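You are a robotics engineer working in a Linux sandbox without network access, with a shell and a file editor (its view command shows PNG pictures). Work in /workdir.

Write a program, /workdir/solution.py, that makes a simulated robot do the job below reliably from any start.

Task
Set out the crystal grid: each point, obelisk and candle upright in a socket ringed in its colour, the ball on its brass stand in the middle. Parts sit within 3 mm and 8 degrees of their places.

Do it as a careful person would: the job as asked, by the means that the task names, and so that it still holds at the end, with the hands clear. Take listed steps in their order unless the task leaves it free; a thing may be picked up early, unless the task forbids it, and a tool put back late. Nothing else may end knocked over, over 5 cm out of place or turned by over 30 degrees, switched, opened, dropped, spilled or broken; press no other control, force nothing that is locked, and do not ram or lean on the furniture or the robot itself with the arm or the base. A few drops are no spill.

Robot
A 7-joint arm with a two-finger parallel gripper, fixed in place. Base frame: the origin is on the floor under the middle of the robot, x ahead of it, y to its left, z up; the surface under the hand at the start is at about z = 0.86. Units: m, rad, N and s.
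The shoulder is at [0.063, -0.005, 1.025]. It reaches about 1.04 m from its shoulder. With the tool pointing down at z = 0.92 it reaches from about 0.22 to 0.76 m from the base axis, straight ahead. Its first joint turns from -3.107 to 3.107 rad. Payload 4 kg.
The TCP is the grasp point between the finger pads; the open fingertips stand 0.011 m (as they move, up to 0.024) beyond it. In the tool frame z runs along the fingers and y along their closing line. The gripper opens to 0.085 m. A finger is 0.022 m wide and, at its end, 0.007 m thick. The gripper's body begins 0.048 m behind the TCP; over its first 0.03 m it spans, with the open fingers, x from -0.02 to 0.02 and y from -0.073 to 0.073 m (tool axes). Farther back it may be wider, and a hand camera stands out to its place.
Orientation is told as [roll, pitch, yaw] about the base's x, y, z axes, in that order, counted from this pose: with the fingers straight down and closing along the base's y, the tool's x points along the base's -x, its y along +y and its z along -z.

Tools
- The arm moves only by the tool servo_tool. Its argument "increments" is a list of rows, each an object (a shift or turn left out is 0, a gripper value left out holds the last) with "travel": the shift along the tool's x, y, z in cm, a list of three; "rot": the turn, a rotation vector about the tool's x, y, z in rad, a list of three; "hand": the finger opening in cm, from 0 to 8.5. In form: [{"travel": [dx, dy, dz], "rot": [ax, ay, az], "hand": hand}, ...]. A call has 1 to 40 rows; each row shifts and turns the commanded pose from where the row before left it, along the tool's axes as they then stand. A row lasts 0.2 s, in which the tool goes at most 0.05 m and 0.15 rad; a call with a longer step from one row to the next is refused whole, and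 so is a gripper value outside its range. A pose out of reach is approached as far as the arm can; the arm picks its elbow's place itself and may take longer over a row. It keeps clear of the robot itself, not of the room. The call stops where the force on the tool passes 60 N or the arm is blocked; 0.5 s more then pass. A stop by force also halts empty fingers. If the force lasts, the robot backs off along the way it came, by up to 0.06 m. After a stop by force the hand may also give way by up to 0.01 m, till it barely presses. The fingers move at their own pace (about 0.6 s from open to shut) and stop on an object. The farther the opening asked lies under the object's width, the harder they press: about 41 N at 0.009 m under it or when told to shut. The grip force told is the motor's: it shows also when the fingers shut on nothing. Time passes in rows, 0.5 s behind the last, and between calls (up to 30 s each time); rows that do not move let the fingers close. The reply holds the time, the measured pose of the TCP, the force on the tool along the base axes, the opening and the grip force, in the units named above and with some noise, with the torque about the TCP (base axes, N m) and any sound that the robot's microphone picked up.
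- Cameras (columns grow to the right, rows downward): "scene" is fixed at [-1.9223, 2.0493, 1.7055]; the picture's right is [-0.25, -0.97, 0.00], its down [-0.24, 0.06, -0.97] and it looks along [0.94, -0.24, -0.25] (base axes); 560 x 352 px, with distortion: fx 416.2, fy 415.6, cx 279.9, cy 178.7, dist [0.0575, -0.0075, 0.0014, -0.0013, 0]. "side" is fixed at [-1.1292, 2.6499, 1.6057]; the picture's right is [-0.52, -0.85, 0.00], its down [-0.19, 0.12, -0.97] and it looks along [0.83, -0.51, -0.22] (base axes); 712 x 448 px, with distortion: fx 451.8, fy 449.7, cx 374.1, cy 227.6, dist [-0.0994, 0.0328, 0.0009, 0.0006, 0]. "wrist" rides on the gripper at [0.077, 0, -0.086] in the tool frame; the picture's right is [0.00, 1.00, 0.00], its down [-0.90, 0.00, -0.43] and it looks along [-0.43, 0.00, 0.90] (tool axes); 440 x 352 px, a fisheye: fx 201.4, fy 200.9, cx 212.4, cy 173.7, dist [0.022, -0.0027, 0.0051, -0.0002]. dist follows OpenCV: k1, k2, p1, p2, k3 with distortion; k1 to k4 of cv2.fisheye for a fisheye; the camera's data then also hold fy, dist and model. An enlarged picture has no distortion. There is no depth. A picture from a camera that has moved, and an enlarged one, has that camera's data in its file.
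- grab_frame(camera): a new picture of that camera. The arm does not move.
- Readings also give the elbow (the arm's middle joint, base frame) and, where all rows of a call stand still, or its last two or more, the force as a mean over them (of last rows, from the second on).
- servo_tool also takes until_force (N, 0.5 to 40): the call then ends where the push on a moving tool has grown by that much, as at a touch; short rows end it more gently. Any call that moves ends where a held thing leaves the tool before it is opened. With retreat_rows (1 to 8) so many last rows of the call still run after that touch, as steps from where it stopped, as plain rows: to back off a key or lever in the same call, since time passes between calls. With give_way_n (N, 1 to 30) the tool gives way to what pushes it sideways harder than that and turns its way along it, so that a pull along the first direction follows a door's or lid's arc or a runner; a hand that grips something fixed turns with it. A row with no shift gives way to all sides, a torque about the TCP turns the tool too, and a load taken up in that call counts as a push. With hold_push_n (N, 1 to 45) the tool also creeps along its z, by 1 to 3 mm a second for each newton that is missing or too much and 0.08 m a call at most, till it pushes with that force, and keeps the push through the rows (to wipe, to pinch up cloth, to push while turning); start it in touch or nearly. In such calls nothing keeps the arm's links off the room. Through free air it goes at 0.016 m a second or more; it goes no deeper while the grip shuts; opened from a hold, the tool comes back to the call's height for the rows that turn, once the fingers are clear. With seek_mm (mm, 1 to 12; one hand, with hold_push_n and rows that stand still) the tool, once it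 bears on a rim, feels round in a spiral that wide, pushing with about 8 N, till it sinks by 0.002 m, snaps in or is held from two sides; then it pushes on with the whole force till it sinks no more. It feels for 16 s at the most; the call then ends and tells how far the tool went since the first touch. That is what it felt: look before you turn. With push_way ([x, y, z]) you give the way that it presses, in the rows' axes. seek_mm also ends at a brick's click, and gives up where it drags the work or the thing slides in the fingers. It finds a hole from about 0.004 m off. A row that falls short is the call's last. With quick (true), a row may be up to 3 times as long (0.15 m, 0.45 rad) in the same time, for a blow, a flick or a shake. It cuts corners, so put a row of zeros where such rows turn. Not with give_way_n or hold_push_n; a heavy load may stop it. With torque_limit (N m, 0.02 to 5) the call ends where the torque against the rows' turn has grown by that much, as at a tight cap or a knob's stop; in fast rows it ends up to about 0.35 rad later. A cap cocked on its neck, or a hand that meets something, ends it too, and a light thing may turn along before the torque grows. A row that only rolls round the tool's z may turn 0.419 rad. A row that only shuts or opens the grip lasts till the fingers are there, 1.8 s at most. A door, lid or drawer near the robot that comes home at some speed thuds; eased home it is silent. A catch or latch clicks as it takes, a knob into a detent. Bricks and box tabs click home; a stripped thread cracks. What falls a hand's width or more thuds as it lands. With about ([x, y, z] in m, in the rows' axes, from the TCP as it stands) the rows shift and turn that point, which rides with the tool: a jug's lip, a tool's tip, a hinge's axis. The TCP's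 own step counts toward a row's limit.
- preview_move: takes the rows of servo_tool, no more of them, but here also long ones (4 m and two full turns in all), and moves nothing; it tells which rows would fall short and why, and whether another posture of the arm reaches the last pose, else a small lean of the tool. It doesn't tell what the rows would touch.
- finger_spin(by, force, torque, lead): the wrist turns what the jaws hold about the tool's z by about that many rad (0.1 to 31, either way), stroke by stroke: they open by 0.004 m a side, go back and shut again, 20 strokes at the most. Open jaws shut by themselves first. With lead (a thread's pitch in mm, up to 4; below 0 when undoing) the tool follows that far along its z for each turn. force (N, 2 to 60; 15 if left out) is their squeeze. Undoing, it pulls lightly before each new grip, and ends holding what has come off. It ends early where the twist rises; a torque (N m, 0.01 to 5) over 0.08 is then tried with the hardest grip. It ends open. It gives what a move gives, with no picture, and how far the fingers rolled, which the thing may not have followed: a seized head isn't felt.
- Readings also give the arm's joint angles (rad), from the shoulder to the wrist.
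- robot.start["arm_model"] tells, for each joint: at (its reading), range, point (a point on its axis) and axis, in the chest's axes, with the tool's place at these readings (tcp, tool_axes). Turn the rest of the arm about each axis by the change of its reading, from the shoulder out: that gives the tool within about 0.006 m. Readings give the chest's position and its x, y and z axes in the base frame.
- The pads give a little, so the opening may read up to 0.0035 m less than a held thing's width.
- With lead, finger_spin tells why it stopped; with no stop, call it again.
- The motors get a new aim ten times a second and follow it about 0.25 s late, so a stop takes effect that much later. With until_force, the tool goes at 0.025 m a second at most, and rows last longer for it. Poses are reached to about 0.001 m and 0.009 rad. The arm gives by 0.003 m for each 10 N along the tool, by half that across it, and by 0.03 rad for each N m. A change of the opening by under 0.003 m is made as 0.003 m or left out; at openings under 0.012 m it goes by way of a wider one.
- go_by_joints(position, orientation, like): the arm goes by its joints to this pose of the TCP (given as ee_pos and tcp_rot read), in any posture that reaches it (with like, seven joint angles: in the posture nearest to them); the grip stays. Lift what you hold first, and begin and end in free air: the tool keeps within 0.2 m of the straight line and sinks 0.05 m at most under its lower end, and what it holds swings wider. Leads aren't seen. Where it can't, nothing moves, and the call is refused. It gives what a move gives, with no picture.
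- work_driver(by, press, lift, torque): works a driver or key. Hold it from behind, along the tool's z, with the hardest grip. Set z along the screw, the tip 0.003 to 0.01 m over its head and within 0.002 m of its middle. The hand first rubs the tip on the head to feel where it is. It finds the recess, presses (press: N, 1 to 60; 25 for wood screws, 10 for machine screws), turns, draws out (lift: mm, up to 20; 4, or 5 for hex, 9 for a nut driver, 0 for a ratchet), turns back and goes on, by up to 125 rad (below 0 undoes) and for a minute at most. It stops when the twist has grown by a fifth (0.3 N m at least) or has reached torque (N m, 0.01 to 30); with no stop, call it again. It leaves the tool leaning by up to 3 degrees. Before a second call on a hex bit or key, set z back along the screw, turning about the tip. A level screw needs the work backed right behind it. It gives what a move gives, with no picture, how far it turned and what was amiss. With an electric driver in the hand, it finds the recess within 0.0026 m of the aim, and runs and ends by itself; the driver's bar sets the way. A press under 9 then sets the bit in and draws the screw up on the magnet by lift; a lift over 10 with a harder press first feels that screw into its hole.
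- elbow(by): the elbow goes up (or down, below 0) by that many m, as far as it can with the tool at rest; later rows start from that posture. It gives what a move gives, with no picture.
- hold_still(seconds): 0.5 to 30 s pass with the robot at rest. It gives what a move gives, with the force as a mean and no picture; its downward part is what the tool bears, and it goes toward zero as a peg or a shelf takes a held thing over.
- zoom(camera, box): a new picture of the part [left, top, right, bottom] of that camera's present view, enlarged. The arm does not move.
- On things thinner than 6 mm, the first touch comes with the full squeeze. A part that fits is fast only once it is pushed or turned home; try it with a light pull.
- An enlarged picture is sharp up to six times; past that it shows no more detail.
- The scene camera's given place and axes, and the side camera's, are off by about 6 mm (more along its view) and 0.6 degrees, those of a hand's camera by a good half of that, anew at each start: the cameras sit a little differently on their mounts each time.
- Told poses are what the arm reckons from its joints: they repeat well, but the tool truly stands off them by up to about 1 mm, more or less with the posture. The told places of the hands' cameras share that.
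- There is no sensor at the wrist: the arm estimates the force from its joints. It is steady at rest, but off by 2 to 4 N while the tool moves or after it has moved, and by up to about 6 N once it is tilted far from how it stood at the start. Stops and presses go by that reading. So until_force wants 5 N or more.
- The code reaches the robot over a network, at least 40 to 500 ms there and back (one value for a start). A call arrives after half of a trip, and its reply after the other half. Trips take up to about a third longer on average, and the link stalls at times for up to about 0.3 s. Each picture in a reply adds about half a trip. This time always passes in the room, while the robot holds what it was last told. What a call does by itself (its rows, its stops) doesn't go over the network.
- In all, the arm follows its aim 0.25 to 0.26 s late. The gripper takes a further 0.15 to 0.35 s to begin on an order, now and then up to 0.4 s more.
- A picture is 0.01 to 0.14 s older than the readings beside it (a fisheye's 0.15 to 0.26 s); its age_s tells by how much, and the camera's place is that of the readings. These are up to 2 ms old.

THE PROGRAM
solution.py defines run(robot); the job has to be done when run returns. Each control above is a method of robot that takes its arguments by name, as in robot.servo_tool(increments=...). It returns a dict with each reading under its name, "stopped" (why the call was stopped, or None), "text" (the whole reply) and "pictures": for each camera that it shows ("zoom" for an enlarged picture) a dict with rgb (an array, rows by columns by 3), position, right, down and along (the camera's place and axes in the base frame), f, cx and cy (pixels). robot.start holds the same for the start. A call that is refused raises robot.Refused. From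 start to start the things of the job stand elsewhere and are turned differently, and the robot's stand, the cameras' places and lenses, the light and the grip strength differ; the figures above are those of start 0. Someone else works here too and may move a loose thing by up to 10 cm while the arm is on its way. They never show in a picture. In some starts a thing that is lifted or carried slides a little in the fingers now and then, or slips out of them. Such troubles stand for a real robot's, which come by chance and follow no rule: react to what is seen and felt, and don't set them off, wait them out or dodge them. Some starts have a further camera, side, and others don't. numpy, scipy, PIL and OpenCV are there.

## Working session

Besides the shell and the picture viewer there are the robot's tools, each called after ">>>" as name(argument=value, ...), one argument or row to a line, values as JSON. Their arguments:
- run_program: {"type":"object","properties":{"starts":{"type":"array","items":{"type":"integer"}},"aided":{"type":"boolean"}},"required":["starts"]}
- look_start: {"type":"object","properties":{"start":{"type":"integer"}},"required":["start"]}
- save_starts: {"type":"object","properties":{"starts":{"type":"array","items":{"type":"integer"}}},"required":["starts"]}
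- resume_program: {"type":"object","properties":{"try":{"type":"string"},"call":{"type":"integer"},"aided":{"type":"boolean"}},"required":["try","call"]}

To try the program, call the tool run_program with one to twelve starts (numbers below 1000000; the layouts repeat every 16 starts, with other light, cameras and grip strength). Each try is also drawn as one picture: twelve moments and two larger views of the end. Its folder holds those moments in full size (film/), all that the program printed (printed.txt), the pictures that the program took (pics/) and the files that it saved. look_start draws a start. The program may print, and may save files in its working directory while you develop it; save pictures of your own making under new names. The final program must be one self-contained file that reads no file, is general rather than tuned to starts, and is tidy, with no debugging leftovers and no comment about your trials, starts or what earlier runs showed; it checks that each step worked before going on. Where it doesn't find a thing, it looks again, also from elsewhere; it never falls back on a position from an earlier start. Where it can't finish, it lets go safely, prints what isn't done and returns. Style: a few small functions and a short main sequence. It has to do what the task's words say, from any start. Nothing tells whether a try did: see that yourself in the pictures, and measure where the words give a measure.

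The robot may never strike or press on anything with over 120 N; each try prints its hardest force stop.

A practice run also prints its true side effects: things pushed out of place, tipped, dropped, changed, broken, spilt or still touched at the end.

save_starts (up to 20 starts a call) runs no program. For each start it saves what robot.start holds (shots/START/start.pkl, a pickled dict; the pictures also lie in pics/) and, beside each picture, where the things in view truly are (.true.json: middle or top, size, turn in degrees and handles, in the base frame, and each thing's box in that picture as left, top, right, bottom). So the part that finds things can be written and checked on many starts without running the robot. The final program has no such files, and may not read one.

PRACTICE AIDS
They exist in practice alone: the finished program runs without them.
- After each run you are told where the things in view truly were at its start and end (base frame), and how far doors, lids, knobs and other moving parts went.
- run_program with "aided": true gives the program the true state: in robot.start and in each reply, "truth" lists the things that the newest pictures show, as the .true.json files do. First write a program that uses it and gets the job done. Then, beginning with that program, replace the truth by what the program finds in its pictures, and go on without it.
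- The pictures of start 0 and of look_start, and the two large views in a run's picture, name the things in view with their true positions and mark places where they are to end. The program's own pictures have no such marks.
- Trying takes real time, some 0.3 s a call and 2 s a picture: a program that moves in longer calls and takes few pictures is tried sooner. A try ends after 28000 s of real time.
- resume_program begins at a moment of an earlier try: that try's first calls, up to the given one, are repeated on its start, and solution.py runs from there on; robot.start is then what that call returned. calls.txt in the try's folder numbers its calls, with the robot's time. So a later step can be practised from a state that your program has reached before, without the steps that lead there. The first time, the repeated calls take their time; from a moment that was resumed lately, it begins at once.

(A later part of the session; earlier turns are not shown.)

>>> run_program(
  starts=[2000,3121,4242,5363,6484,7605,8726,9847],
)

```text
start 2000: the program ran to its end; ended at 568 s after 312 calls; force stops 0; side effects: none; picture: runs/028_start2000/film.png
truly, at the start (base frame, m): amethyst point middle [0.365, 0.489, 0.89], turned -30.0 degrees; rose quartz point middle [0.462, 0.078, 0.89], turned 34.0 degrees; citrine point middle [0.315, 0.393, 0.89], turned -89.0 degrees; aventurine point middle [0.563, 0.069, 0.89], turned 96.0 degrees; sodalite point middle [0.334, 0.526, 0.89], turned 66.0 degrees; jasper point middle [0.416, 0.047, 0.89], turned 62.0 degrees; agate obelisk middle [0.689, -0.023, 0.883], turned -155.0 degrees; spell candle middle [0.192, 0.422, 0.891], turned 50.0 degrees; agate obelisk middle [0.526, 0.414, 0.883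], turned -141.0 degrees; spell candle middle [0.555, 0.286, 0.891], turned -49.0 degrees; agate obelisk middle [0.129, 0.374, 0.883], turned 49.0 degrees; spell candle middle [0.597, 0.009, 0.891], turned 58.0 degrees; ball stand middle [0.633, 0.065, 0.876], turned -59.0 degrees; crystal ball middle [0.545, -0.115, 0.878], turned 126.0 degrees; grid board middle [0.387, 0.236, 0.87], turned -48.0 degrees; stand block middle [0.541, 0.126, 0.867], turned -48.0 degrees
truly, at the end (base frame, m): amethyst point middle [0.425, 0.271, 0.9], turned -137.0 degrees; rose quartz point middle [0.375, 0.288, 0.9], turned 42.0 degrees; citrine point middle [0.337, 0.253, 0.9], turned -137.0 degrees; aventurine point middle [0.348, 0.202, 0.9], turned 103.0 degrees; sodalite point middle [0.398, 0.186, 0.9], turned 43.0 degrees; jasper point middle [0.436, 0.22, 0.9], turned 102.0 degrees; agate obelisk middle [0.486, 0.204, 0.893], turned 72.0 degrees; spell candle middle [0.408, 0.135, 0.901], turned 47.0 degrees; agate obelisk middle [0.31, 0.167, 0.893], turned -137.0 degrees; spell candle middle [0.464, 0.307, 0.901], turned -6.0 degrees; agate obelisk middle [0.365, 0.339, 0.893], turned 102.0 degrees; spell candle middle [0.288, 0.268, 0.901], turned 40.0 degrees; crystal ball middle [0.387, 0.237, 0.918], turned 169.0 degrees; grid board middle [0.387, 0.237, 0.87], turned -48.0 degrees; black salt jar lid middle [0.642, 0.238, 0.942], turned -59.0 degrees; stand block middle [0.541, 0.126, 0.867], turned -48.0 degrees
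truly, parts that move: cauldron handle turns from 0 (shut) to 207 (open) degrees: -0 at the start, -0 to -0 on the way, -0 at the end
The crystal grid is set out.

start 3121: the program ran to its end; ended at 744 s after 346 calls; force stops 0; side effects: none; picture: runs/028_start3121/film.png
truly, at the start (base frame, m): amethyst point middle [0.77, 0.164, 0.89], turned 3.0 degrees; rose quartz point middle [0.627, -0.283, 0.89], turned -101.0 degrees; citrine point middle [0.587, 0.222, 0.89], turned -180.0 degrees; aventurine point middle [0.555, -0.301, 0.89], turned -108.0 degrees; sodalite point middle [0.472, 0.279, 0.89], turned 28.0 degrees; jasper point middle [0.566, -0.371, 0.89], turned 41.0 degrees; agate obelisk middle [0.666, -0.13, 0.883], turned -106.0 degrees; spell candle middle [0.477, 0.37, 0.891], turned 37.0 degrees; agate obelisk middle [0.535, 0.216, 0.883], turned -127.0 degrees; spell candle middle [0.523, -0.164, 0.891], turned -120.0 degrees; agate obelisk middle [0.699, 0.209, 0.883], turned 151.0 degrees; spell candle middle [0.474, -0.184, 0.891], turned -73.0 degrees; ball stand middle [0.789, -0.018, 0.876], turned 58.0 degrees; crystal ball middle [0.49, -0.311, 0.878], turned -178.0 degrees; grid board middle [0.563, 0.043, 0.87], turned -89.0 degrees
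truly, at the end (base frame, m): amethyst point middle [0.616, 0.044, 0.9], turned 61.0 degrees; rose quartz point middle [0.588, 0.089, 0.9], turned -58.0 degrees; citrine point middle [0.537, 0.087, 0.9], turned -179.0 degrees; aventurine point middle [0.512, 0.041, 0.9], turned -59.0 degrees; sodalite point middle [0.539, -0.003, 0.9], turned -59.0 degrees; jasper point middle [0.59, -0.001, 0.9], turned 1.0 degrees; agate obelisk middle [0.613, 0.135, 0.893], turned -29.0 degrees; spell candle middle [0.51, 0.132, 0.901], turned -51.0 degrees; agate obelisk middle [0.617, -0.046, 0.893], turned 122.0 degrees; spell candle middle [0.667, 0.045, 0.901], turned -88.0 degrees; agate obelisk middle [0.46, 0.04, 0.893], turned 91.0 degrees; spell candle middle [0.513, -0.048, 0.901], turned -27.0 degrees; ball stand middle [0.564, 0.043, 0.887], turned -47.0 degrees; crystal ball middle [0.564, 0.043, 0.918], turned -116.0 degrees; grid board middle [0.564, 0.043, 0.87], turned -89.0 degrees; stand block middle [0.608, -0.141, 0.867], turned -89.0 degrees
truly, parts that move: cauldron handle turns from 0 (shut) to 207 (open) degrees: -0 at the start, -0 to -0 on the way, -0 at the end
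stand: the grip missed it
The crystal grid is set out.

start 4242: the program ran to its end; ended at 771 s after 402 calls; force stops 0; side effects: none; picture: runs/028_start4242/film.png
truly, at the start (base frame, m): amethyst point middle [0.362, 0.63, 0.89], turned -136.0 degrees; rose quartz point middle [0.495, 0.091, 0.89], turned 158.0 degrees; citrine point middle [0.456, 0.484, 0.89], turned -133.0 degrees; aventurine point middle [0.456, -0.033, 0.89], turned -33.0 degrees; sodalite point middle [0.551, 0.52, 0.89], turned -21.0 degrees; jasper point middle [0.563, 0.047, 0.89], turned -83.0 degrees; agate obelisk middle [0.532, -0.061, 0.883], turned 79.0 degrees; spell candle middle [0.506, 0.459, 0.891], turned 56.0 degrees; agate obelisk middle [0.555, 0.461, 0.883], turned 82.0 degrees; spell candle middle [0.572, -0.133, 0.891], turned -173.0 degrees; agate obelisk middle [0.626, 0.625, 0.883], turned 50.0 degrees; spell candle middle [0.466, -0.088, 0.891], turned -126.0 degrees; ball stand middle [0.622, -0.032, 0.876], turned -54.0 degrees; crystal ball middle [0.441, 0.074, 0.878], turned 59.0 degrees; cork ring middle [0.519, 0.02, 0.864], turned -82.0 degrees; stand block middle [0.588, 0.1, 0.867], turned -82.0 degrees
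truly, at the end (base frame, m): amethyst point middle [0.574, 0.284, 0.9], turned -172.0 degrees; rose quartz point middle [0.542, 0.326, 0.9], turned -172.0 degrees; citrine point middle [0.49, 0.318, 0.9], turned 128.0 degrees; aventurine point middle [0.471, 0.27, 0.9], turned -52.0 degrees; sodalite point middle [0.503, 0.23, 0.9], turned 8.0 degrees; jasper point middle [0.555, 0.236, 0.9], turned -112.0 degrees; agate obelisk middle [0.587, 0.196, 0.893], turned 38.0 degrees; spell candle middle [0.626, 0.292, 0.901], turned 19.0 degrees; agate obelisk middle [0.562, 0.374, 0.893], turned 158.0 degrees; spell candle middle [0.458, 0.36, 0.901], turned -164.0 degrees; agate obelisk middle [0.42, 0.264, 0.893], turned 8.0 degrees; spell candle middle [0.484, 0.181, 0.901], turned -58.0 degrees; crystal ball middle [0.523, 0.277, 0.918], turned 128.0 degrees; grid board middle [0.522, 0.278, 0.87], turned -82.0 degrees; stand block middle [0.588, 0.1, 0.867], turned -82.0 degrees; cork ring middle [0.519, 0.02, 0.864], turned -82.0 degrees
truly, parts that move: cauldron handle turns from 0 (shut) to 207 (open) degrees: -0 at the start, -0 to -0 on the way, -0 at the end
amethyst point: it slipped out of the fingers
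amethyst point: stopped in row 4: the held thing left the tool; the commanded pose is now the measured one
rose quartz point: stopped in row 5: the held thing left the tool; the commanded pose is now the measured one
rose quartz point: it is not where it was
rose quartz point: the grip missed it
rose quartz point: stopped in row 6: the held thing left the tool; the commanded pose is now the measured one
rose quartz point: there is no safe way to take it
The crystal grid is set out.

start 5363: the program ran to its end; ended at 532 s after 304 calls; force stops 0; side effects: none; picture: runs/028_start5363/film.png
truly, at the start (base frame, m): amethyst point middle [0.529, 0.31, 0.89], turned 158.0 degrees; rose quartz point middle [0.411, -0.353, 0.89], turned -92.0 degrees; citrine point middle [0.55, 0.182, 0.89], turned -169.0 degrees; aventurine point middle [0.46, -0.345, 0.89], turned -15.0 degrees; sodalite point middle [0.636, 0.186, 0.89], turned -71.0 degrees; jasper point middle [0.608, -0.319, 0.89], turned -76.0 degrees; agate obelisk middle [0.515, -0.22, 0.883], turned 4.0 degrees; spell candle middle [0.6, 0.146, 0.891], turned -143.0 degrees; agate obelisk middle [0.593, 0.225, 0.883], turned 23.0 degrees; spell candle middle [0.504, -0.173, 0.891], turned -102.0 degrees; agate obelisk middle [0.743, 0.044, 0.883], turned 137.0 degrees; spell candle middle [0.562, -0.262, 0.891], turned 176.0 degrees; ball stand middle [0.658, -0.227, 0.876], turned 158.0 degrees; crystal ball middle [0.429, -0.284, 0.878], turned -111.0 degrees; cork ring middle [0.498, -0.262, 0.864], turned -95.0 degrees; stand block middle [0.583, -0.199, 0.867], turned -95.0 degrees
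truly, at the end (base frame, m): amethyst point middle [0.612, -0.016, 0.9], turned 175.0 degrees; rose quartz point middle [0.589, 0.031, 0.9], turned -65.0 degrees; citrine point middle [0.538, 0.036, 0.9], turned -125.0 degrees; aventurine point middle [0.508, -0.007, 0.9], turned 55.0 degrees; sodalite point middle [0.53, -0.054, 0.9], turned 175.0 degrees; jasper point middle [0.581, -0.059, 0.9], turned -5.0 degrees; agate obelisk middle [0.603, -0.105, 0.893], turned 25.0 degrees; spell candle middle [0.499, -0.096, 0.901], turned -117.0 degrees; agate obelisk middle [0.619, 0.074, 0.893], turned 145.0 degrees; spell candle middle [0.663, -0.02, 0.901], turned -62.0 degrees; agate obelisk middle [0.456, -0.002, 0.893], turned 85.0 degrees; spell candle middle [0.516, 0.083, 0.901], turned -159.0 degrees; crystal ball middle [0.559, -0.012, 0.918], turned -86.0 degrees; grid board middle [0.56, -0.011, 0.87], turned -95.0 degrees; stand block middle [0.583, -0.199, 0.867], turned -95.0 degrees; black salt jar lid middle [0.734, -0.197, 0.942], turned -106.0 degrees
truly, parts that move: cauldron handle turns from 0 (shut) to 207 (open) degrees: -0 at the start, -0 to -0 on the way, -0 at the end
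The crystal grid is set out.

start 6484: the program ran to its end; ended at 552 s after 303 calls; force stops 0; side effects: none; picture: runs/028_start6484/film.png
truly, at the start (base frame, m): amethyst point middle [0.494, 0.382, 0.89], turned 180.0 degrees; rose quartz point middle [0.667, -0.221, 0.89], turned -16.0 degrees; citrine point middle [0.55, 0.382, 0.89], turned 175.0 degrees; aventurine point middle [0.599, -0.232, 0.89], turned -96.0 degrees; sodalite point middle [0.533, 0.455, 0.89], turned -125.0 degrees; jasper point middle [0.556, -0.037, 0.89], turned 47.0 degrees; agate obelisk middle [0.498, -0.041, 0.883], turned -6.0 degrees; spell candle middle [0.597, 0.431, 0.891], turned -178.0 degrees; agate obelisk middle [0.741, 0.31, 0.883], turned 54.0 degrees; spell candle middle [0.798, 0.082, 0.891], turned 112.0 degrees; agate obelisk middle [0.647, 0.385, 0.883], turned 128.0 degrees; spell candle middle [0.492, -0.14, 0.891], turned 17.0 degrees; ball stand middle [0.56, -0.118, 0.876], turned 170.0 degrees; crystal ball middle [0.647, -0.124, 0.878], turned -149.0 degrees; cork ring middle [0.56, -0.097, 0.864], turned -85.0 degrees; stand block middle [0.633, -0.02, 0.867], turned -85.0 degrees
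truly, at the end (base frame, m): amethyst point middle [0.628, 0.166, 0.9], turned -174.0 degrees; rose quartz point middle [0.597, 0.208, 0.9], turned -55.0 degrees; citrine point middle [0.547, 0.203, 0.9], turned -175.0 degrees; aventurine point middle [0.524, 0.156, 0.9], turned -174.0 degrees; sodalite point middle [0.555, 0.114, 0.9], turned -174.0 degrees; jasper point middle [0.607, 0.119, 0.9], turned 66.0 degrees; agate obelisk middle [0.636, 0.075, 0.893], turned -54.0 degrees; spell candle middle [0.517, 0.246, 0.901], turned 111.0 degrees; agate obelisk middle [0.473, 0.151, 0.893], turned 5.0 degrees; spell candle middle [0.533, 0.066, 0.901], turned -152.0 degrees; agate obelisk middle [0.62, 0.256, 0.893], turned 155.0 degrees; spell candle middle [0.68, 0.171, 0.901], turned 37.0 degrees; crystal ball middle [0.576, 0.161, 0.918], turned -83.0 degrees; grid board middle [0.576, 0.161, 0.87], turned -85.0 degrees; stand block middle [0.633, -0.02, 0.867], turned -85.0 degrees; cork ring middle [0.56, -0.097, 0.864], turned -85.0 degrees
truly, parts that move: cauldron handle turns from 0 (shut) to 207 (open) degrees: -0 at the start, -0 to -0 on the way, -0 at the end
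The crystal grid is set out.

start 7605: the program ran to its end; ended at 532 s after 301 calls; force stops 0; side effects: none; picture: runs/028_start7605/film.png
truly, at the start (base frame, m): amethyst point middle [0.639, 0.385, 0.89], turned -13.0 degrees; rose quartz point middle [0.682, -0.054, 0.89], turned 15.0 degrees; citrine point middle [0.61, 0.436, 0.89], turned 99.0 degrees; aventurine point middle [0.523, 0.001, 0.89], turned -135.0 degrees; sodalite point middle [0.663, 0.432, 0.89], turned -113.0 degrees; jasper point middle [0.501, -0.066, 0.89], turned 115.0 degrees; agate obelisk middle [0.591, -0.112, 0.883], turned 103.0 degrees; spell candle middle [0.535, 0.587, 0.891], turned -155.0 degrees; agate obelisk middle [0.513, 0.406, 0.883], turned -112.0 degrees; spell candle middle [0.608, -0.158, 0.891], turned -180.0 degrees; agate obelisk middle [0.569, 0.474, 0.883], turned 77.0 degrees; spell candle middle [0.608, -0.215, 0.891], turned 7.0 degrees; ball stand middle [0.584, 0.014, 0.876], turned -160.0 degrees; crystal ball middle [0.671, -0.212, 0.878], turned -134.0 degrees; grid board middle [0.618, 0.205, 0.87], turned -89.0 degrees
truly, at the end (base frame, m): amethyst point middle [0.671, 0.206, 0.9], turned -59.0 degrees; rose quartz point middle [0.644, 0.25, 0.9], turned 61.0 degrees; citrine point middle [0.592, 0.249, 0.9], turned 121.0 degrees; aventurine point middle [0.567, 0.205, 0.9], turned -120.0 degrees; sodalite point middle [0.593, 0.159, 0.9], turned -59.0 degrees; jasper point middle [0.645, 0.16, 0.9], turned -179.0 degrees; agate obelisk middle [0.515, 0.204, 0.893], turned -179.0 degrees; spell candle middle [0.567, 0.114, 0.901], turned -155.0 degrees; agate obelisk middle [0.671, 0.116, 0.893],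 turned 121.0 degrees; spell candle middle [0.565, 0.294, 0.901], turned 137.0 degrees; agate obelisk middle [0.67, 0.296, 0.893], turned 61.0 degrees; spell candle middle [0.722, 0.206, 0.901], turned 67.0 degrees; ball stand middle [0.618, 0.205, 0.887], turned -129.0 degrees; crystal ball middle [0.618, 0.205, 0.918], turned -163.0 degrees; grid board middle [0.618, 0.205, 0.87], turned -89.0 degrees; stand block middle [0.66, 0.02, 0.867], turned -89.0 degrees
truly, parts that move: cauldron handle turns from 0 (shut) to 207 (open) degrees: -0 at the start, -0 to -0 on the way, -0 at the end
The crystal grid is set out.

start 8726: the program ran to its end; ended at 554 s after 307 calls; force stops 0; side effects: none; picture: runs/028_start8726/film.png
truly, at the start (base frame, m): amethyst point middle [0.642, 0.325, 0.89], turned -153.0 degrees; rose quartz point middle [0.676, -0.225, 0.89], turned 50.0 degrees; citrine point middle [0.764, 0.184, 0.89], turned 180.0 degrees; aventurine point middle [0.702, -0.3, 0.89], turned -48.0 degrees; sodalite point middle [0.458, 0.291, 0.89], turned -177.0 degrees; jasper point middle [0.528, -0.296, 0.89], turned 88.0 degrees; agate obelisk middle [0.628, -0.297, 0.883], turned -21.0 degrees; spell candle middle [0.782, 0.236, 0.891], turned -103.0 degrees; agate obelisk middle [0.593, 0.352, 0.883], turned 39.0 degrees; spell candle middle [0.487, -0.216, 0.891], turned -109.0 degrees; agate obelisk middle [0.436, 0.392, 0.883], turned 70.0 degrees; spell candle middle [0.588, -0.235, 0.891], turned 139.0 degrees; ball stand middle [0.65, -0.148, 0.876], turned 44.0 degrees; crystal ball middle [0.532, -0.095, 0.878], turned -51.0 degrees; grid board middle [0.59, 0.097, 0.87], turned -84.0 degrees; stand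 block middle [0.648, -0.083, 0.867], turned -84.0 degrees
truly, at the end (base frame, m): amethyst point middle [0.641, 0.103, 0.9], turned -114.0 degrees; rose quartz point middle [0.611, 0.145, 0.9], turned 66.0 degrees; citrine point middle [0.559, 0.139, 0.9], turned -174.0 degrees; aventurine point middle [0.538, 0.092, 0.9], turned 6.0 degrees; sodalite point middle [0.568, 0.05, 0.9], turned 126.0 degrees; jasper point middle [0.62, 0.055, 0.9], turned 125.0 degrees; agate obelisk middle [0.651, 0.012, 0.893], turned -55.0 degrees; spell candle middle [0.547, 0.002, 0.901], turned -67.0 degrees; agate obelisk middle [0.633, 0.193, 0.893], turned 66.0 degrees; spell candle middle [0.694, 0.108, 0.901], turned -75.0 degrees; agate obelisk middle [0.487, 0.087, 0.893], turned 6.0 degrees; spell candle middle [0.529, 0.182, 0.901], turned 131.0 degrees; ball stand middle [0.59, 0.098, 0.887], turned 169.0 degrees; crystal ball middle [0.59, 0.098, 0.918], turned 30.0 degrees; grid board middle [0.59, 0.097, 0.87], turned -84.0 degrees; stand block middle [0.648, -0.083, 0.867], turned -84.0 degrees
truly, parts that move: cauldron handle turns from 0 (shut) to 207 (open) degrees: -0 at the start, -0 to -0 on the way, -0 at the end
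The crystal grid is set out.

start 9847: the program ran to its end; ended at 752 s after 384 calls; force stops 0; side effects: none; picture: runs/028_start9847/film.png
truly, at the start (base frame, m): amethyst point middle [0.617, 0.347, 0.89], turned 87.0 degrees; rose quartz point middle [0.511, -0.048, 0.89], turned 96.0 degrees; citrine point middle [0.633, 0.415, 0.89], turned 166.0 degrees; aventurine point middle [0.635, -0.324, 0.89], turned -89.0 degrees; sodalite point middle [0.576, 0.452, 0.89], turned -8.0 degrees; jasper point middle [0.539, -0.252, 0.89], turned -71.0 degrees; agate obelisk middle [0.441, -0.096, 0.883], turned -93.0 degrees; spell candle middle [0.696, 0.332, 0.891], turned -63.0 degrees; agate obelisk middle [0.551, 0.383, 0.883], turned -176.0 degrees; spell candle middle [0.675, -0.091, 0.891], turned 165.0 degrees; agate obelisk middle [0.762, 0.28, 0.883], turned -56.0 degrees; spell candle middle [0.58, -0.166, 0.891], turned 47.0 degrees; ball stand middle [0.556, -0.072, 0.874], turned -82.0 degrees; crystal ball middle [0.632, -0.225, 0.878], turned 53.0 degrees; grid board middle [0.592, 0.109, 0.87], turned -93.0 degrees
truly, at the end (base frame, m): amethyst point middle [0.643, 0.105, 0.9], turned 57.0 degrees; rose quartz point middle [0.62, 0.151, 0.9], turned 117.0 degrees; citrine point middle [0.567, 0.153, 0.9], turned 177.0 degrees; aventurine point middle [0.539, 0.109, 0.9], turned 177.0 degrees; sodalite point middle [0.563, 0.063, 0.9], turned -63.0 degrees; jasper point middle [0.614, 0.061, 0.9], turned -123.0 degrees; agate obelisk middle [0.648, 0.194, 0.893], turned -33.0 degrees; spell candle middle [0.534, 0.019, 0.901], turned -51.0 degrees; agate obelisk middle [0.638, 0.014, 0.893], turned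 117.0 degrees; spell candle middle [0.544, 0.2, 0.901], turned 147.0 degrees; agate obelisk middle [0.486, 0.112, 0.893], turned -93.0 degrees; spell candle middle [0.694, 0.101, 0.901], turned 59.0 degrees; ball stand middle [0.591, 0.106, 0.887], turned -163.0 degrees; crystal ball middle [0.591, 0.106, 0.918], turned 125.0 degrees; grid board middle [0.591, 0.107, 0.87], turned -93.0 degrees; stand block middle [0.614, -0.08, 0.867], turned -83.0 degrees
truly, parts that move: cauldron handle turns from 0 (shut) to 207 (open) degrees: -0 at the start, -0 to -0 on the way, -0 at the end
citrine point: it slipped out of the fingers
citrine point: stopped in row 3: the held thing left the tool; the commanded pose is now the measured one
stand: stopped in row 4: the held thing left the tool; the commanded pose is now the measured one
stand: stopped in row 7: the held thing left the tool; the commanded pose is now the measured one
The crystal grid is set out.
```

```bash
cd /workdir && md5sum solution.py final_v1.py && ls runs | tail -9 && ls runs/028_start3121/pics | tail -60 | tr '\n' ' '; ls runs/028_start3121/pics | wc -l; sed -n 258,300p runs/028_start3121/calls.txt | tr '\n' ';'
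```

```text
c20d3780f1bafeb578a7ef69fd644e8f  solution.py
c20d3780f1bafeb578a7ef69fd644e8f  final_v1.py
027_start127
028_start2000
028_start3121
028_start4242
028_start5363
028_start6484
028_start7605
028_start8726
028_start9847
265_zoom.json 265_zoom.png 267_zoom.json 267_zoom.png 274_zoom.json 274_zoom.png 277_zoom.json 277_zoom.png 283_zoom.json 283_zoom.png 285_zoom.json 285_zoom.png 292_zoom.json 292_zoom.png 294_zoom.json 294_zoom.png 300_zoom.json 300_zoom.png 302_zoom.json 302_zoom.png 310_zoom.json 310_zoom.png 312_zoom.json 312_zoom.png 318_zoom.json 318_zoom.png 321_zoom.json 321_zoom.png 323_zoom.json 323_zoom.png 325_zoom.json 325_zoom.png 327_zoom.json 327_zoom.png 329_zoom.json 329_zoom.png 342_zoom.json 342_zoom.png 355_zoom.json 355_zoom.png 361_zoom.json 361_zoom.png 363_zoom.json 363_zoom.png 369_zoom.json 369_zoom.png 371_zoom.json 371_zoom.png 378_zoom.json 378_zoom.png 380_zoom.json 380_zoom.png 386_zoom.json 386_zoom.png 388_zoom.json 388_zoom.png 390_zoom.json 390_zoom.png 392_zoom.json 392_zoom.png 214
258 536.0 s servo_tool;259 536.4 s zoom;260 540.4 s servo_tool;261 540.7 s zoom;262 542.4 s servo_tool;263 543.5 s servo_tool;264 546.1 s servo_tool;265 549.2 s servo_tool;266 550.6 s servo_tool;267 552.3 s servo_tool;268 552.7 s zoom;269 556.6 s servo_tool;270 556.9 s zoom;271 559.3 s servo_tool;272 563.8 s servo_tool;273 565.9 s servo_tool;274 567.8 s servo_tool;275 570.2 s servo_tool;276 570.6 s zoom;277 572.2 s servo_tool;278 572.6 s zoom;279 574.2 s servo_tool;280 574.6 s zoom;281 576.2 s servo_tool;282 576.6 s zoom;283 578.2 s servo_tool;284 578.6 s zoom;285 593.5 s servo_tool;286 593.9 s zoom;287 602.2 s servo_tool;288 603.7 s servo_tool;289 608.5 s servo_tool;290 610.6 s servo_tool;291 612.7 s servo_tool;292 617.6 s servo_tool;293 622.4 s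 servo_tool;294 626.1 s servo_tool;295 627.6 s servo_tool;296 629.6 s servo_tool;297 633.1 s servo_tool;298 633.4 s zoom;299 635.5 s servo_tool;300 640.4 s servo_tool;
```

```bash
cd /workdir && cat > pm.py <<'E'
import sys,cv2,numpy as np,glob
run=sys.argv[1]; ns=sys.argv[2].split(','); cols=int(sys.argv[3]); S=int(sys.argv[4]); ims=[]
for n in ns:
    im=cv2.resize(cv2.imread(f'runs/{run}/pics/{int(n):03d}_zoom.png'),(S,S),interpolation=cv2.INTER_AREA)
    cv2.putText(im,n,(4,16),0,.5,(0,0,0),2); ims.append(im)
ims+= [np.zeros_like(ims[0])]*(-len(ims)%cols)
cv2.imwrite('v/m.png',np.vstack([np.hstack(ims[i:i+cols]) for i in range(0,len(ims),cols)]))
E
python pm.py 028_start3121 312,318,321,325,329,342 6 280
```

```text
(no output)
```

View /workdir/v/m.png

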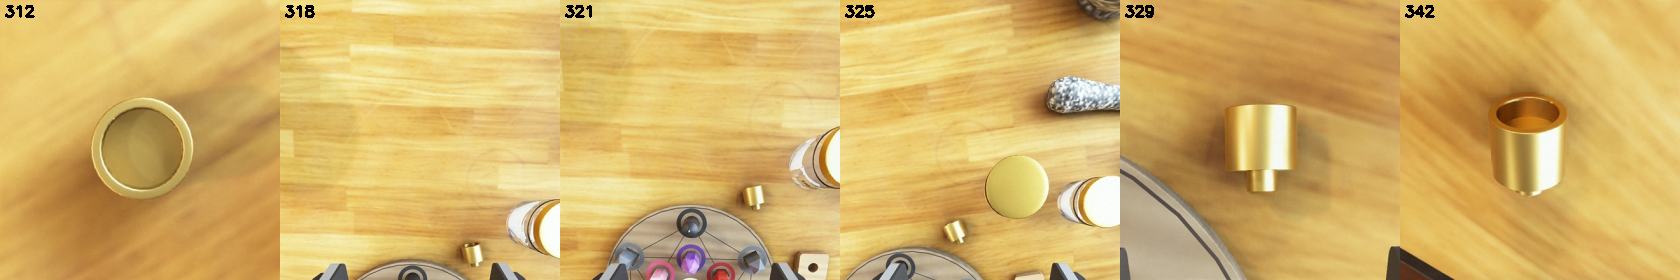

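```bash
cd /workdir && cat > solution.py <<'E'
def run(robot):
    print({k: robot.start[k] for k in ("ee_pos", "opening", "wrist_force")})
    r = robot.grab_frame(camera="wrist")
    print([(t["name"], t["centre"], t.get("tilt")) for t in r["truth"] if t["name"] == "ball stand"])
E
```

```text
(no output)
```

>>> resume_program(
  try="028_start3121",
  call=272,
  aided=true,
)

```text
start 3121: the program ran to its end; ended at 564 s after 1 calls; force stops 0; side effects: none; picture: runs/029_start3121/film.png
truly, at the start (base frame, m): amethyst point middle [0.77, 0.164, 0.89], turned 3.0 degrees; rose quartz point middle [0.627, -0.283, 0.89], turned -101.0 degrees; citrine point middle [0.587, 0.222, 0.89], turned -180.0 degrees; aventurine point middle [0.555, -0.301, 0.89], turned -108.0 degrees; sodalite point middle [0.472, 0.279, 0.89], turned 28.0 degrees; jasper point middle [0.566, -0.371, 0.89], turned 41.0 degrees; agate obelisk middle [0.666, -0.13, 0.883], turned -106.0 degrees; spell candle middle [0.477, 0.37, 0.891], turned 37.0 degrees; agate obelisk middle [0.535, 0.216, 0.883], turned -127.0 degrees; spell candle middle [0.523, -0.164, 0.891], turned -120.0 degrees; agate obelisk middle [0.699, 0.209, 0.883], turned 151.0 degrees; spell candle middle [0.474, -0.184, 0.891], turned -73.0 degrees; ball stand middle [0.789, -0.018, 0.876], turned 58.0 degrees; crystal ball middle [0.49, -0.311, 0.878], turned -178.0 degrees; grid board middle [0.563, 0.043, 0.87], turned -89.0 degrees
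truly, at the end (base frame, m): amethyst point middle [0.616, 0.044, 0.9], turned 61.0 degrees; rose quartz point middle [0.588, 0.089, 0.9], turned -58.0 degrees; citrine point middle [0.537, 0.087, 0.9], turned -179.0 degrees; aventurine point middle [0.512, 0.041, 0.9], turned -59.0 degrees; sodalite point middle [0.539, -0.003, 0.9], turned -59.0 degrees; jasper point middle [0.59, -0.001, 0.9], turned 1.0 degrees; agate obelisk middle [0.613, 0.135, 0.893], turned -29.0 degrees; spell candle middle [0.51, 0.132, 0.901], turned -51.0 degrees; agate obelisk middle [0.617, -0.046, 0.893], turned 122.0 degrees; spell candle middle [0.667, 0.045, 0.901], turned -88.0 degrees; agate obelisk middle [0.46, 0.04, 0.893], turned 91.0 degrees; spell candle middle [0.513, -0.048, 0.901], turned -27.0 degrees; ball stand middle [0.707, -0.041, 0.874], turned 107.0 degrees; crystal ball middle [0.49, -0.311, 0.878], turned -178.0 degrees; black salt jar middle [0.757, -0.123, 0.902], turned -100.0 degrees; black salt jar lid middle [0.757, -0.123, 0.942], turned -100.0 degrees
truly, parts that move: cauldron handle turns from 0 (shut) to 207 (open) degrees: -0 at the start, -0 to -0 on the way, -0 at the end
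{'ee_pos': [0.7843, -0.0164, 0.9015], 'opening': 0.0456, 'wrist_force': [-1.0, 1.7, 0.4]}
[('ball stand', [0.707, -0.041, 0.874], 90)]
```

```bash
cd /workdir && cp solution.py probe.py && cp final_v1.py solution.py && md5sum solution.py
```

```text
c20d3780f1bafeb578a7ef69fd644e8f  solution.py
```

>>> run_program(
  starts=[10968,22089,33210,44331,55452,66573,77694,88815],
)

```text
start 10968: the program ran to its end; ended at 611 s after 351 calls; force stops 0; side effects: none; picture: runs/030_start10968/film.png
truly, at the start (base frame, m): amethyst point middle [0.637, 0.303, 0.89], turned 26.0 degrees; rose quartz point middle [0.755, -0.041, 0.89], turned 141.0 degrees; citrine point middle [0.706, 0.368, 0.89], turned 43.0 degrees; aventurine point middle [0.658, -0.209, 0.89], turned 144.0 degrees; sodalite point middle [0.687, 0.217, 0.89], turned -6.0 degrees; jasper point middle [0.468, -0.21, 0.89], turned 112.0 degrees; agate obelisk middle [0.604, -0.329, 0.883], turned 3.0 degrees; spell candle middle [0.576, 0.27, 0.891], turned 63.0 degrees; agate obelisk middle [0.528, 0.213, 0.883], turned -9.0 degrees; spell candle middle [0.472, -0.158, 0.891], turned 23.0 degrees; agate obelisk middle [0.623, 0.224, 0.883], turned -48.0 degrees; spell candle middle [0.532, -0.128, 0.891], turned 136.0 degrees; ball stand middle [0.591, -0.203, 0.876], turned -51.0 degrees; crystal ball middle [0.546, -0.342, 0.878], turned -47.0 degrees; grid board middle [0.583, 0.042, 0.87], turned -89.0 degrees; cork ring middle [0.546, -0.213, 0.864], turned -89.0 degrees
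truly, at the end (base frame, m): amethyst point middle [0.635, 0.043, 0.9], turned 1.0 degrees; rose quartz point middle [0.608, 0.087, 0.9], turned -179.0 degrees; citrine point middle [0.556, 0.087, 0.9], turned 0.0 degrees; aventurine point middle [0.531, 0.041, 0.9], turned -179.0 degrees; sodalite point middle [0.558, -0.003, 0.9], turned -59.0 degrees; jasper point middle [0.61, -0.003, 0.9], turned -119.0 degrees; agate obelisk middle [0.479, 0.04, 0.893], turned 1.0 degrees; spell candle middle [0.687, 0.043, 0.901], turned 34.0 degrees; agate obelisk middle [0.636, -0.047, 0.893], turned -149.0 degrees; spell candle middle [0.53, 0.132, 0.901], turned -6.0 degrees; agate obelisk middle [0.634, 0.133, 0.893], turned 61.0 degrees; spell candle middle [0.532, -0.048, 0.901], turned -179.0 degrees; ball stand middle [0.583, 0.042, 0.887], turned 109.0 degrees; crystal ball middle [0.583, 0.042, 0.918], turned -16.0 degrees; grid board middle [0.583, 0.042, 0.87], turned -89.0 degrees; stand block middle [0.625, -0.143, 0.867], turned -89.0 degrees
truly, parts that move: cauldron handle turns from 0 (shut) to 207 (open) degrees: -0 at the start, -0 to -0 on the way, -0 at the end
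citrine point: stopped in row 6: the held thing left the tool; the commanded pose is now the measured one
stand: stopped in row 5: the held thing left the tool; the commanded pose is now the measured one
The crystal grid is set out.

start 22089: the program ran to its end; ended at 566 s after 303 calls; force stops 0; side effects: none; picture: runs/030_start22089/film.png
truly, at the start (base frame, m): amethyst point middle [0.514, 0.348, 0.89], turned -166.0 degrees; rose quartz point middle [0.547, -0.359, 0.89], turned 157.0 degrees; citrine point middle [0.514, 0.244, 0.89], turned 106.0 degrees; aventurine point middle [0.536, -0.248, 0.89], turned 165.0 degrees; sodalite point middle [0.612, 0.313, 0.89], turned -53.0 degrees; jasper point middle [0.445, -0.32, 0.89], turned -130.0 degrees; agate obelisk middle [0.792, -0.035, 0.883], turned -24.0 degrees; spell candle middle [0.67, 0.355, 0.891], turned 159.0 degrees; agate obelisk middle [0.6, 0.226, 0.883], turned 102.0 degrees; spell candle middle [0.576, -0.292, 0.891], turned 69.0 degrees; agate obelisk middle [0.692, 0.281, 0.883], turned -88.0 degrees; spell candle middle [0.582, -0.212, 0.891], turned 172.0 degrees; ball stand middle [0.454, -0.163, 0.876], turned 137.0 degrees; crystal ball middle [0.486, -0.249, 0.878], turned 10.0 degrees; cork ring middle [0.54, -0.189, 0.864], turned -93.0 degrees
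truly, at the end (base frame, m): amethyst point middle [0.644, 0.061, 0.9], turned 177.0 degrees; rose quartz point middle [0.62, 0.108, 0.9], turned 57.0 degrees; citrine point middle [0.569, 0.11, 0.9], turned 117.0 degrees; aventurine point middle [0.541, 0.066, 0.9], turned 177.0 degrees; sodalite point middle [0.564, 0.02, 0.9], turned -122.0 degrees; jasper point middle [0.617, 0.017, 0.9], turned 177.0 degrees; agate obelisk middle [0.649, 0.152, 0.893], turned 57.0 degrees; spell candle middle [0.536, -0.024, 0.901], turned 172.0 degrees; agate obelisk middle [0.488, 0.069, 0.893], turned 87.0 degrees; spell candle middle [0.696, 0.06, 0.901], turned 80.0 degrees; agate obelisk middle [0.64, -0.028, 0.893], turned -153.0 degrees; spell candle middle [0.545, 0.156, 0.901], turned 170.0 degrees; ball stand middle [0.593, 0.064, 0.887], turned -166.0 degrees; crystal ball middle [0.593, 0.064, 0.918], turned 37.0 degrees; grid board middle [0.592, 0.064, 0.87], turned -93.0 degrees; stand block middle [0.624, -0.123, 0.867], turned -93.0 degrees
truly, parts that move: cauldron handle turns from 0 (shut) to 207 (open) degrees: -0 at the start, -0 to -0 on the way, -0 at the end
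The crystal grid is set out.

start 33210: the program ran to its end; ended at 639 s after 343 calls; force stops 0; side effects: none; picture: runs/030_start33210/film.png
truly, at the start (base frame, m): amethyst point middle [0.632, 0.416, 0.89], turned -30.0 degrees; rose quartz point middle [0.768, -0.123, 0.89], turned 134.0 degrees; citrine point middle [0.66, 0.281, 0.89], turned -77.0 degrees; aventurine point middle [0.65, -0.284, 0.89], turned -48.0 degrees; sodalite point middle [0.607, 0.321, 0.89], turned -139.0 degrees; jasper point middle [0.613, -0.338, 0.89], turned 103.0 degrees; agate obelisk middle [0.569, -0.118, 0.883], turned -81.0 degrees; spell candle middle [0.813, 0.186, 0.891], turned -167.0 degrees; agate obelisk middle [0.565, 0.393, 0.883], turned 11.0 degrees; spell candle middle [0.571, -0.162, 0.891], turned -160.0 degrees; agate obelisk middle [0.505, 0.319, 0.883], turned -64.0 degrees; spell candle middle [0.584, -0.289, 0.891], turned 142.0 degrees; ball stand middle [0.633, -0.093, 0.876], turned -23.0 degrees; crystal ball middle [0.749, -0.201, 0.878], turned -26.0 degrees
truly, at the end (base frame, m): amethyst point middle [0.708, 0.089, 0.9], turned -57.0 degrees; rose quartz point middle [0.679, 0.133, 0.9], turned 123.0 degrees; citrine point middle [0.627, 0.13, 0.9], turned -117.0 degrees; aventurine point middle [0.605, 0.084, 0.9], turned -57.0 degrees; sodalite point middle [0.632, 0.04, 0.9], turned -177.0 degrees; jasper point middle [0.684, 0.042, 0.9], turned -177.0 degrees; agate obelisk middle [0.714, -0.001, 0.893], turned -57.0 degrees; spell candle middle [0.76, 0.092, 0.901], turned -180.0 degrees; agate obelisk middle [0.553, 0.081, 0.893], turned 3.0 degrees; spell candle middle [0.609, -0.006, 0.901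], turned -127.0 degrees; agate obelisk middle [0.703, 0.179, 0.893], turned -28.0 degrees; spell candle middle [0.599, 0.174, 0.901], turned 130.0 degrees; crystal ball middle [0.656, 0.086, 0.918], turned 22.0 degrees; grid board middle [0.656, 0.086, 0.87], turned -87.0 degrees; stand block middle [0.706, -0.096, 0.867], turned -87.0 degrees; cork ring middle [0.63, -0.17, 0.864], turned -87.0 degrees
truly, parts that move: cauldron handle turns from 0 (shut) to 207 (open) degrees: -0 at the start, -0 to -0 on the way, -0 at the end
stand: the grip missed it
The crystal grid is set out.

start 44331: the program ran to its end; ended at 612 s after 309 calls; force stops 0; side effects: none; picture: runs/030_start44331/film.png
truly, at the start (base frame, m): amethyst point middle [0.642, 0.406, 0.89], turned 0.0 degrees; rose quartz point middle [0.666, -0.214, 0.89], turned -136.0 degrees; citrine point middle [0.604, 0.36, 0.89], turned -80.0 degrees; aventurine point middle [0.682, -0.287, 0.89], turned 90.0 degrees; sodalite point middle [0.492, 0.33, 0.89], turned 122.0 degrees; jasper point middle [0.588, -0.34, 0.89], turned -169.0 degrees; agate obelisk middle [0.526, -0.336, 0.883], turned 129.0 degrees; spell candle middle [0.566, 0.308, 0.891], turned 38.0 degrees; agate obelisk middle [0.706, 0.304, 0.883], turned 19.0 degrees; spell candle middle [0.567, -0.111, 0.891], turned 24.0 degrees; agate obelisk middle [0.491, 0.387, 0.883], turned 12.0 degrees; spell candle middle [0.737, -0.106, 0.891], turned 178.0 degrees; ball stand middle [0.504, -0.12, 0.876], turned -103.0 degrees; crystal ball middle [0.542, -0.24, 0.878], turned -140.0 degrees; grid board middle [0.62, 0.078, 0.87], turned -85.0 degrees; stand block middle [0.675, -0.103, 0.867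], turned -85.0 degrees
truly, at the end (base frame, m): amethyst point middle [0.672, 0.083, 0.9], turned 5.0 degrees; rose quartz point middle [0.642, 0.125, 0.9], turned -115.0 degrees; citrine point middle [0.59, 0.121, 0.9], turned -115.0 degrees; aventurine point middle [0.568, 0.074, 0.9], turned 125.0 degrees; sodalite point middle [0.598, 0.031, 0.9], turned 5.0 degrees; jasper point middle [0.65, 0.036, 0.9], turned 125.0 degrees; agate obelisk middle [0.664, 0.173, 0.893], turned -115.0 degrees; spell candle middle [0.724, 0.087, 0.901], turned 14.0 degrees; agate obelisk middle [0.517, 0.069, 0.893], turned 5.0 degrees; spell candle middle [0.56, 0.163, 0.901], turned 0.0 degrees; agate obelisk middle [0.68, -0.007, 0.893], turned -55.0 degrees; spell candle middle [0.576, -0.016, 0.901], turned -117.0 degrees; ball stand middle [0.62, 0.078, 0.887], turned -53.0 degrees; crystal ball middle [0.62, 0.078, 0.918], turned -91.0 degrees; grid board middle [0.62, 0.078, 0.87], turned -85.0 degrees; stand block middle [0.675, -0.103, 0.867], turned -85.0 degrees
truly, parts that move: cauldron handle turns from 0 (shut) to 207 (open) degrees: -0 at the start, -0 to -0 on the way, -0 at the end
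The crystal grid is set out.

start 55452: the program ran to its end; ended at 576 s after 315 calls; force stops 0; side effects: none; picture: runs/030_start55452/film.png
truly, at the start (base frame, m): amethyst point middle [0.658, -0.207, 0.89], turned 142.0 degrees; rose quartz point middle [0.227, -0.648, 0.89], turned -105.0 degrees; citrine point middle [0.59, -0.412, 0.89], turned -73.0 degrees; aventurine point middle [0.217, -0.487, 0.89], turned 59.0 degrees; sodalite point middle [0.527, -0.15, 0.89], turned -20.0 degrees; jasper point middle [0.175, -0.621, 0.89], turned 124.0 degrees; agate obelisk middle [0.213, -0.433, 0.883], turned 149.0 degrees; spell candle middle [0.618, -0.097, 0.891], turned -86.0 degrees; agate obelisk middle [0.481, -0.229, 0.883], turned -9.0 degrees; spell candle middle [0.197, -0.573, 0.891], turned -132.0 degrees; agate obelisk middle [0.446, -0.133, 0.883], turned -156.0 degrees; spell candle middle [0.01, -0.565, 0.891], turned -45.0 degrees; ball stand middle [0.264, -0.6, 0.876], turned 175.0 degrees; crystal ball middle [0.077, -0.531, 0.878], turned 4.0 degrees; cork ring middle [0.164, -0.519, 0.864], turned -133.0 degrees; stand block middle [0.27, -0.523, 0.867], turned -133.0 degrees
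truly, at the end (base frame, m): amethyst point middle [0.406, -0.396, 0.9], turned 77.0 degrees; rose quartz point middle [0.418, -0.345, 0.9], turned -164.0 degrees; citrine point middle [0.38, -0.31, 0.9], turned -104.0 degrees; aventurine point middle [0.33, -0.325, 0.9], turned 136.0 degrees; sodalite point middle [0.318, -0.375, 0.9], turned -103.0 degrees; jasper point middle [0.356, -0.411, 0.9], turned -164.0 degrees; agate obelisk middle [0.344, -0.462, 0.893], turned 76.0 degrees; spell candle middle [0.443, -0.431, 0.901], turned -129.0 degrees; agate obelisk middle [0.292, -0.29, 0.893], turned -43.0 degrees; spell candle middle [0.268, -0.391, 0.901], turned -72.0 degrees; agate obelisk middle [0.467, -0.33, 0.893], turned -163.0 degrees; spell candle middle [0.392, -0.259, 0.901], turned -73.0 degrees; ball stand middle [0.368, -0.36, 0.887], turned -179.0 degrees; crystal ball middle [0.368, -0.36, 0.918], turned 65.0 degrees; grid board middle [0.368, -0.361, 0.87], turned -133.0 degrees; black salt jar lid middle [0.39, -0.614, 0.942], turned -145.0 degrees
truly, parts that move: cauldron handle turns from 0 (shut) to 207 (open) degrees: -0 at the start, -0 to -0 on the way, -0 at the end
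The crystal grid is set out.

start 66573: the program ran to its end; ended at 634 s after 323 calls; force stops 0; side effects: none; picture: runs/030_start66573/film.png
truly, at the start (base frame, m): amethyst point middle [0.547, 0.207, 0.89], turned 145.0 degrees; rose quartz point middle [0.564, -0.344, 0.89], turned 10.0 degrees; citrine point middle [0.483, 0.375, 0.89], turned 141.0 degrees; aventurine point middle [0.436, -0.383, 0.89], turned 34.0 degrees; sodalite point middle [0.493, 0.18, 0.89], turned 66.0 degrees; jasper point middle [0.755, -0.051, 0.89], turned 139.0 degrees; agate obelisk middle [0.466, -0.243, 0.883], turned 177.0 degrees; spell candle middle [0.712, 0.235, 0.891], turned 146.0 degrees; agate obelisk middle [0.567, 0.304, 0.883], turned 101.0 degrees; spell candle middle [0.465, -0.296, 0.891], turned 2.0 degrees; agate obelisk middle [0.537, 0.259, 0.883], turned -115.0 degrees; spell candle middle [0.525, -0.202, 0.891], turned 67.0 degrees; ball stand middle [0.474, -0.202, 0.876], turned -12.0 degrees; crystal ball middle [0.583, -0.26, 0.878], turned -160.0 degrees; cork ring middle [0.528, -0.263, 0.864], turned -93.0 degrees
truly, at the end (base frame, m): amethyst point middle [0.633, -0.013, 0.9], turned 117.0 degrees; rose quartz point middle [0.61, 0.033, 0.9], turned -3.0 degrees; citrine point middle [0.557, 0.037, 0.9], turned 117.0 degrees; aventurine point middle [0.53, -0.007, 0.9], turned 57.0 degrees; sodalite point middle [0.553, -0.054, 0.9], turned -3.0 degrees; jasper point middle [0.605, -0.057, 0.9], turned 177.0 degrees; agate obelisk middle [0.478, -0.005, 0.893], turned -93.0 degrees; spell candle middle [0.525, -0.097, 0.901], turned 174.0 degrees; agate obelisk middle [0.629, -0.103, 0.893], turned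 -63.0 degrees; spell candle middle [0.685, -0.015, 0.901], turned -16.0 degrees; agate obelisk middle [0.638, 0.078, 0.893], turned -123.0 degrees; spell candle middle [0.534, 0.082, 0.901], turned 5.0 degrees; ball stand middle [0.582, -0.011, 0.887], turned -15.0 degrees; crystal ball middle [0.582, -0.011, 0.918], turned -179.0 degrees; grid board middle [0.581, -0.01, 0.87], turned -93.0 degrees; stand block middle [0.612, -0.197, 0.867], turned -93.0 degrees
truly, parts that move: cauldron handle turns from 0 (shut) to 207 (open) degrees: -0 at the start, -0 to -0 on the way, -0 at the end
sodalite point: stopped in row 6: the held thing left the tool; the commanded pose is now the measured one
The crystal grid is set out.

start 77694: the program ran to its end; ended at 835 s after 488 calls; force stops 0; side effects: none; picture: runs/030_start77694/film.png
truly, at the start (base frame, m): amethyst point middle [0.511, 0.514, 0.89], turned 5.0 degrees; rose quartz point middle [0.546, 0.037, 0.89], turned -173.0 degrees; citrine point middle [0.466, 0.545, 0.89], turned -43.0 degrees; aventurine point middle [0.595, -0.012, 0.89], turned -21.0 degrees; sodalite point middle [0.454, 0.477, 0.89], turned 34.0 degrees; jasper point middle [0.589, -0.126, 0.89], turned 5.0 degrees; agate obelisk middle [0.483, -0.167, 0.883], turned -166.0 degrees; spell candle middle [0.453, 0.431, 0.891], turned -50.0 degrees; agate obelisk middle [0.41, 0.4, 0.883], turned 17.0 degrees; spell candle middle [0.763, 0.171, 0.891], turned 166.0 degrees; agate obelisk middle [0.624, 0.571, 0.883], turned -65.0 degrees; spell candle middle [0.456, 0.028, 0.891], turned -34.0 degrees; ball stand middle [0.552, -0.07, 0.876], turned -6.0 degrees; grid board middle [0.548, 0.242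, 0.87], turned -82.0 degrees
truly, at the end (base frame, m): amethyst point middle [0.599, 0.25, 0.9], turned -52.0 degrees; rose quartz point middle [0.568, 0.29, 0.9], turned 128.0 degrees; citrine point middle [0.516, 0.284, 0.9], turned -52.0 degrees; aventurine point middle [0.496, 0.235, 0.9], turned -172.0 degrees; sodalite point middle [0.528, 0.194, 0.9], turned 7.0 degrees; jasper point middle [0.58, 0.2, 0.9], turned 8.0 degrees; agate obelisk middle [0.612, 0.159, 0.893], turned 38.0 degrees; spell candle middle [0.484, 0.324, 0.901], turned -117.0 degrees; agate obelisk middle [0.588, 0.338, 0.893], turned 68.0 degrees; spell candle middle [0.651, 0.255, 0.901], turned -142.0 degrees; agate obelisk middle [0.444, 0.228, 0.893], turned -82.0 degrees; spell candle middle [0.509, 0.146, 0.901], turned 18.0 degrees; crystal ball middle [0.548, 0.242, 0.918], turned -76.0 degrees; grid board middle [0.548, 0.242, 0.87], turned -82.0 degrees; stand block middle [0.612, 0.064, 0.867], turned -82.0 degrees; cork ring middle [0.542, -0.016, 0.864], turned -82.0 degrees
truly, parts that move: cauldron handle turns from 0 (shut) to 207 (open) degrees: -0 at the start, -0 to -0 on the way, -0 at the end
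aventurine point: stopped in row 6: the held thing left the tool; the commanded pose is now the measured one
aventurine point: stopped in row 3: the held thing left the tool; the commanded pose is now the measured one
aventurine point: stopped in row 20: the held thing left the tool; the commanded pose is now the measured one
aventurine point: it slipped out of the fingers
aventurine point: it is not where it was
aventurine point: it is not to be seen
The crystal grid is set out.

start 88815: the program ran to its end; ended at 631 s after 346 calls; force stops 0; side effects: none; picture: runs/030_start88815/film.png
truly, at the start (base frame, m): amethyst point middle [0.538, 0.219, 0.89], turned 180.0 degrees; rose quartz point middle [0.731, -0.206, 0.89], turned -158.0 degrees; citrine point middle [0.668, 0.285, 0.89], turned 96.0 degrees; aventurine point middle [0.546, -0.131, 0.89], turned 29.0 degrees; sodalite point middle [0.676, 0.36, 0.89], turned -71.0 degrees; jasper point middle [0.674, -0.238, 0.89], turned 49.0 degrees; agate obelisk middle [0.503, -0.19, 0.883], turned -110.0 degrees; spell candle middle [0.575, 0.386, 0.891], turned 159.0 degrees; agate obelisk middle [0.713, 0.259, 0.883], turned 172.0 degrees; spell candle middle [0.598, -0.36, 0.891], turned -7.0 degrees; agate obelisk middle [0.673, 0.216, 0.883], turned -44.0 degrees; spell candle middle [0.52, -0.241, 0.891], turned -128.0 degrees; ball stand middle [0.569, -0.266, 0.876], turned 72.0 degrees; crystal ball middle [0.654, -0.318, 0.878], turned -117.0 degrees; cork ring middle [0.6, -0.206, 0.864], turned -92.0 degrees; stand block middle [0.683, -0.139, 0.867], turned -92.0 degrees
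truly, at the end (base frame, m): amethyst point middle [0.703, 0.045, 0.9], turned 177.0 degrees; rose quartz point middle [0.679, 0.091, 0.9], turned 178.0 degrees; citrine point middle [0.627, 0.093, 0.9], turned 118.0 degrees; aventurine point middle [0.599, 0.05, 0.9], turned 57.0 degrees; sodalite point middle [0.623, 0.004, 0.9], turned -2.0 degrees; jasper point middle [0.675, 0.001, 0.9], turned 117.0 degrees; agate obelisk middle [0.706, 0.135, 0.893], turned -33.0 degrees; spell candle middle [0.595, -0.04, 0.901], turned 176.0 degrees; agate obelisk middle [0.699, -0.045, 0.893], turned 118.0 degrees; spell candle middle [0.603, 0.14, 0.901], turned -144.0 degrees; agate obelisk middle [0.547, 0.051, 0.893], turned -2.0 degrees; spell candle middle [0.754, 0.043, 0.901], turned -100.0 degrees; ball stand middle [0.651, 0.047, 0.887], turned 143.0 degrees; crystal ball middle [0.651, 0.047, 0.918], turned -59.0 degrees; grid board middle [0.651, 0.047, 0.87], turned -92.0 degrees; stand block middle [0.683, -0.139, 0.867], turned -92.0 degrees
truly, parts that move: cauldron handle turns from 0 (shut) to 207 (open) degrees: -0 at the start, -0 to -0 on the way, -0 at the end
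obelisk: stopped in row 6: the held thing left the tool; the commanded pose is now the measured one
The crystal grid is set out.
```

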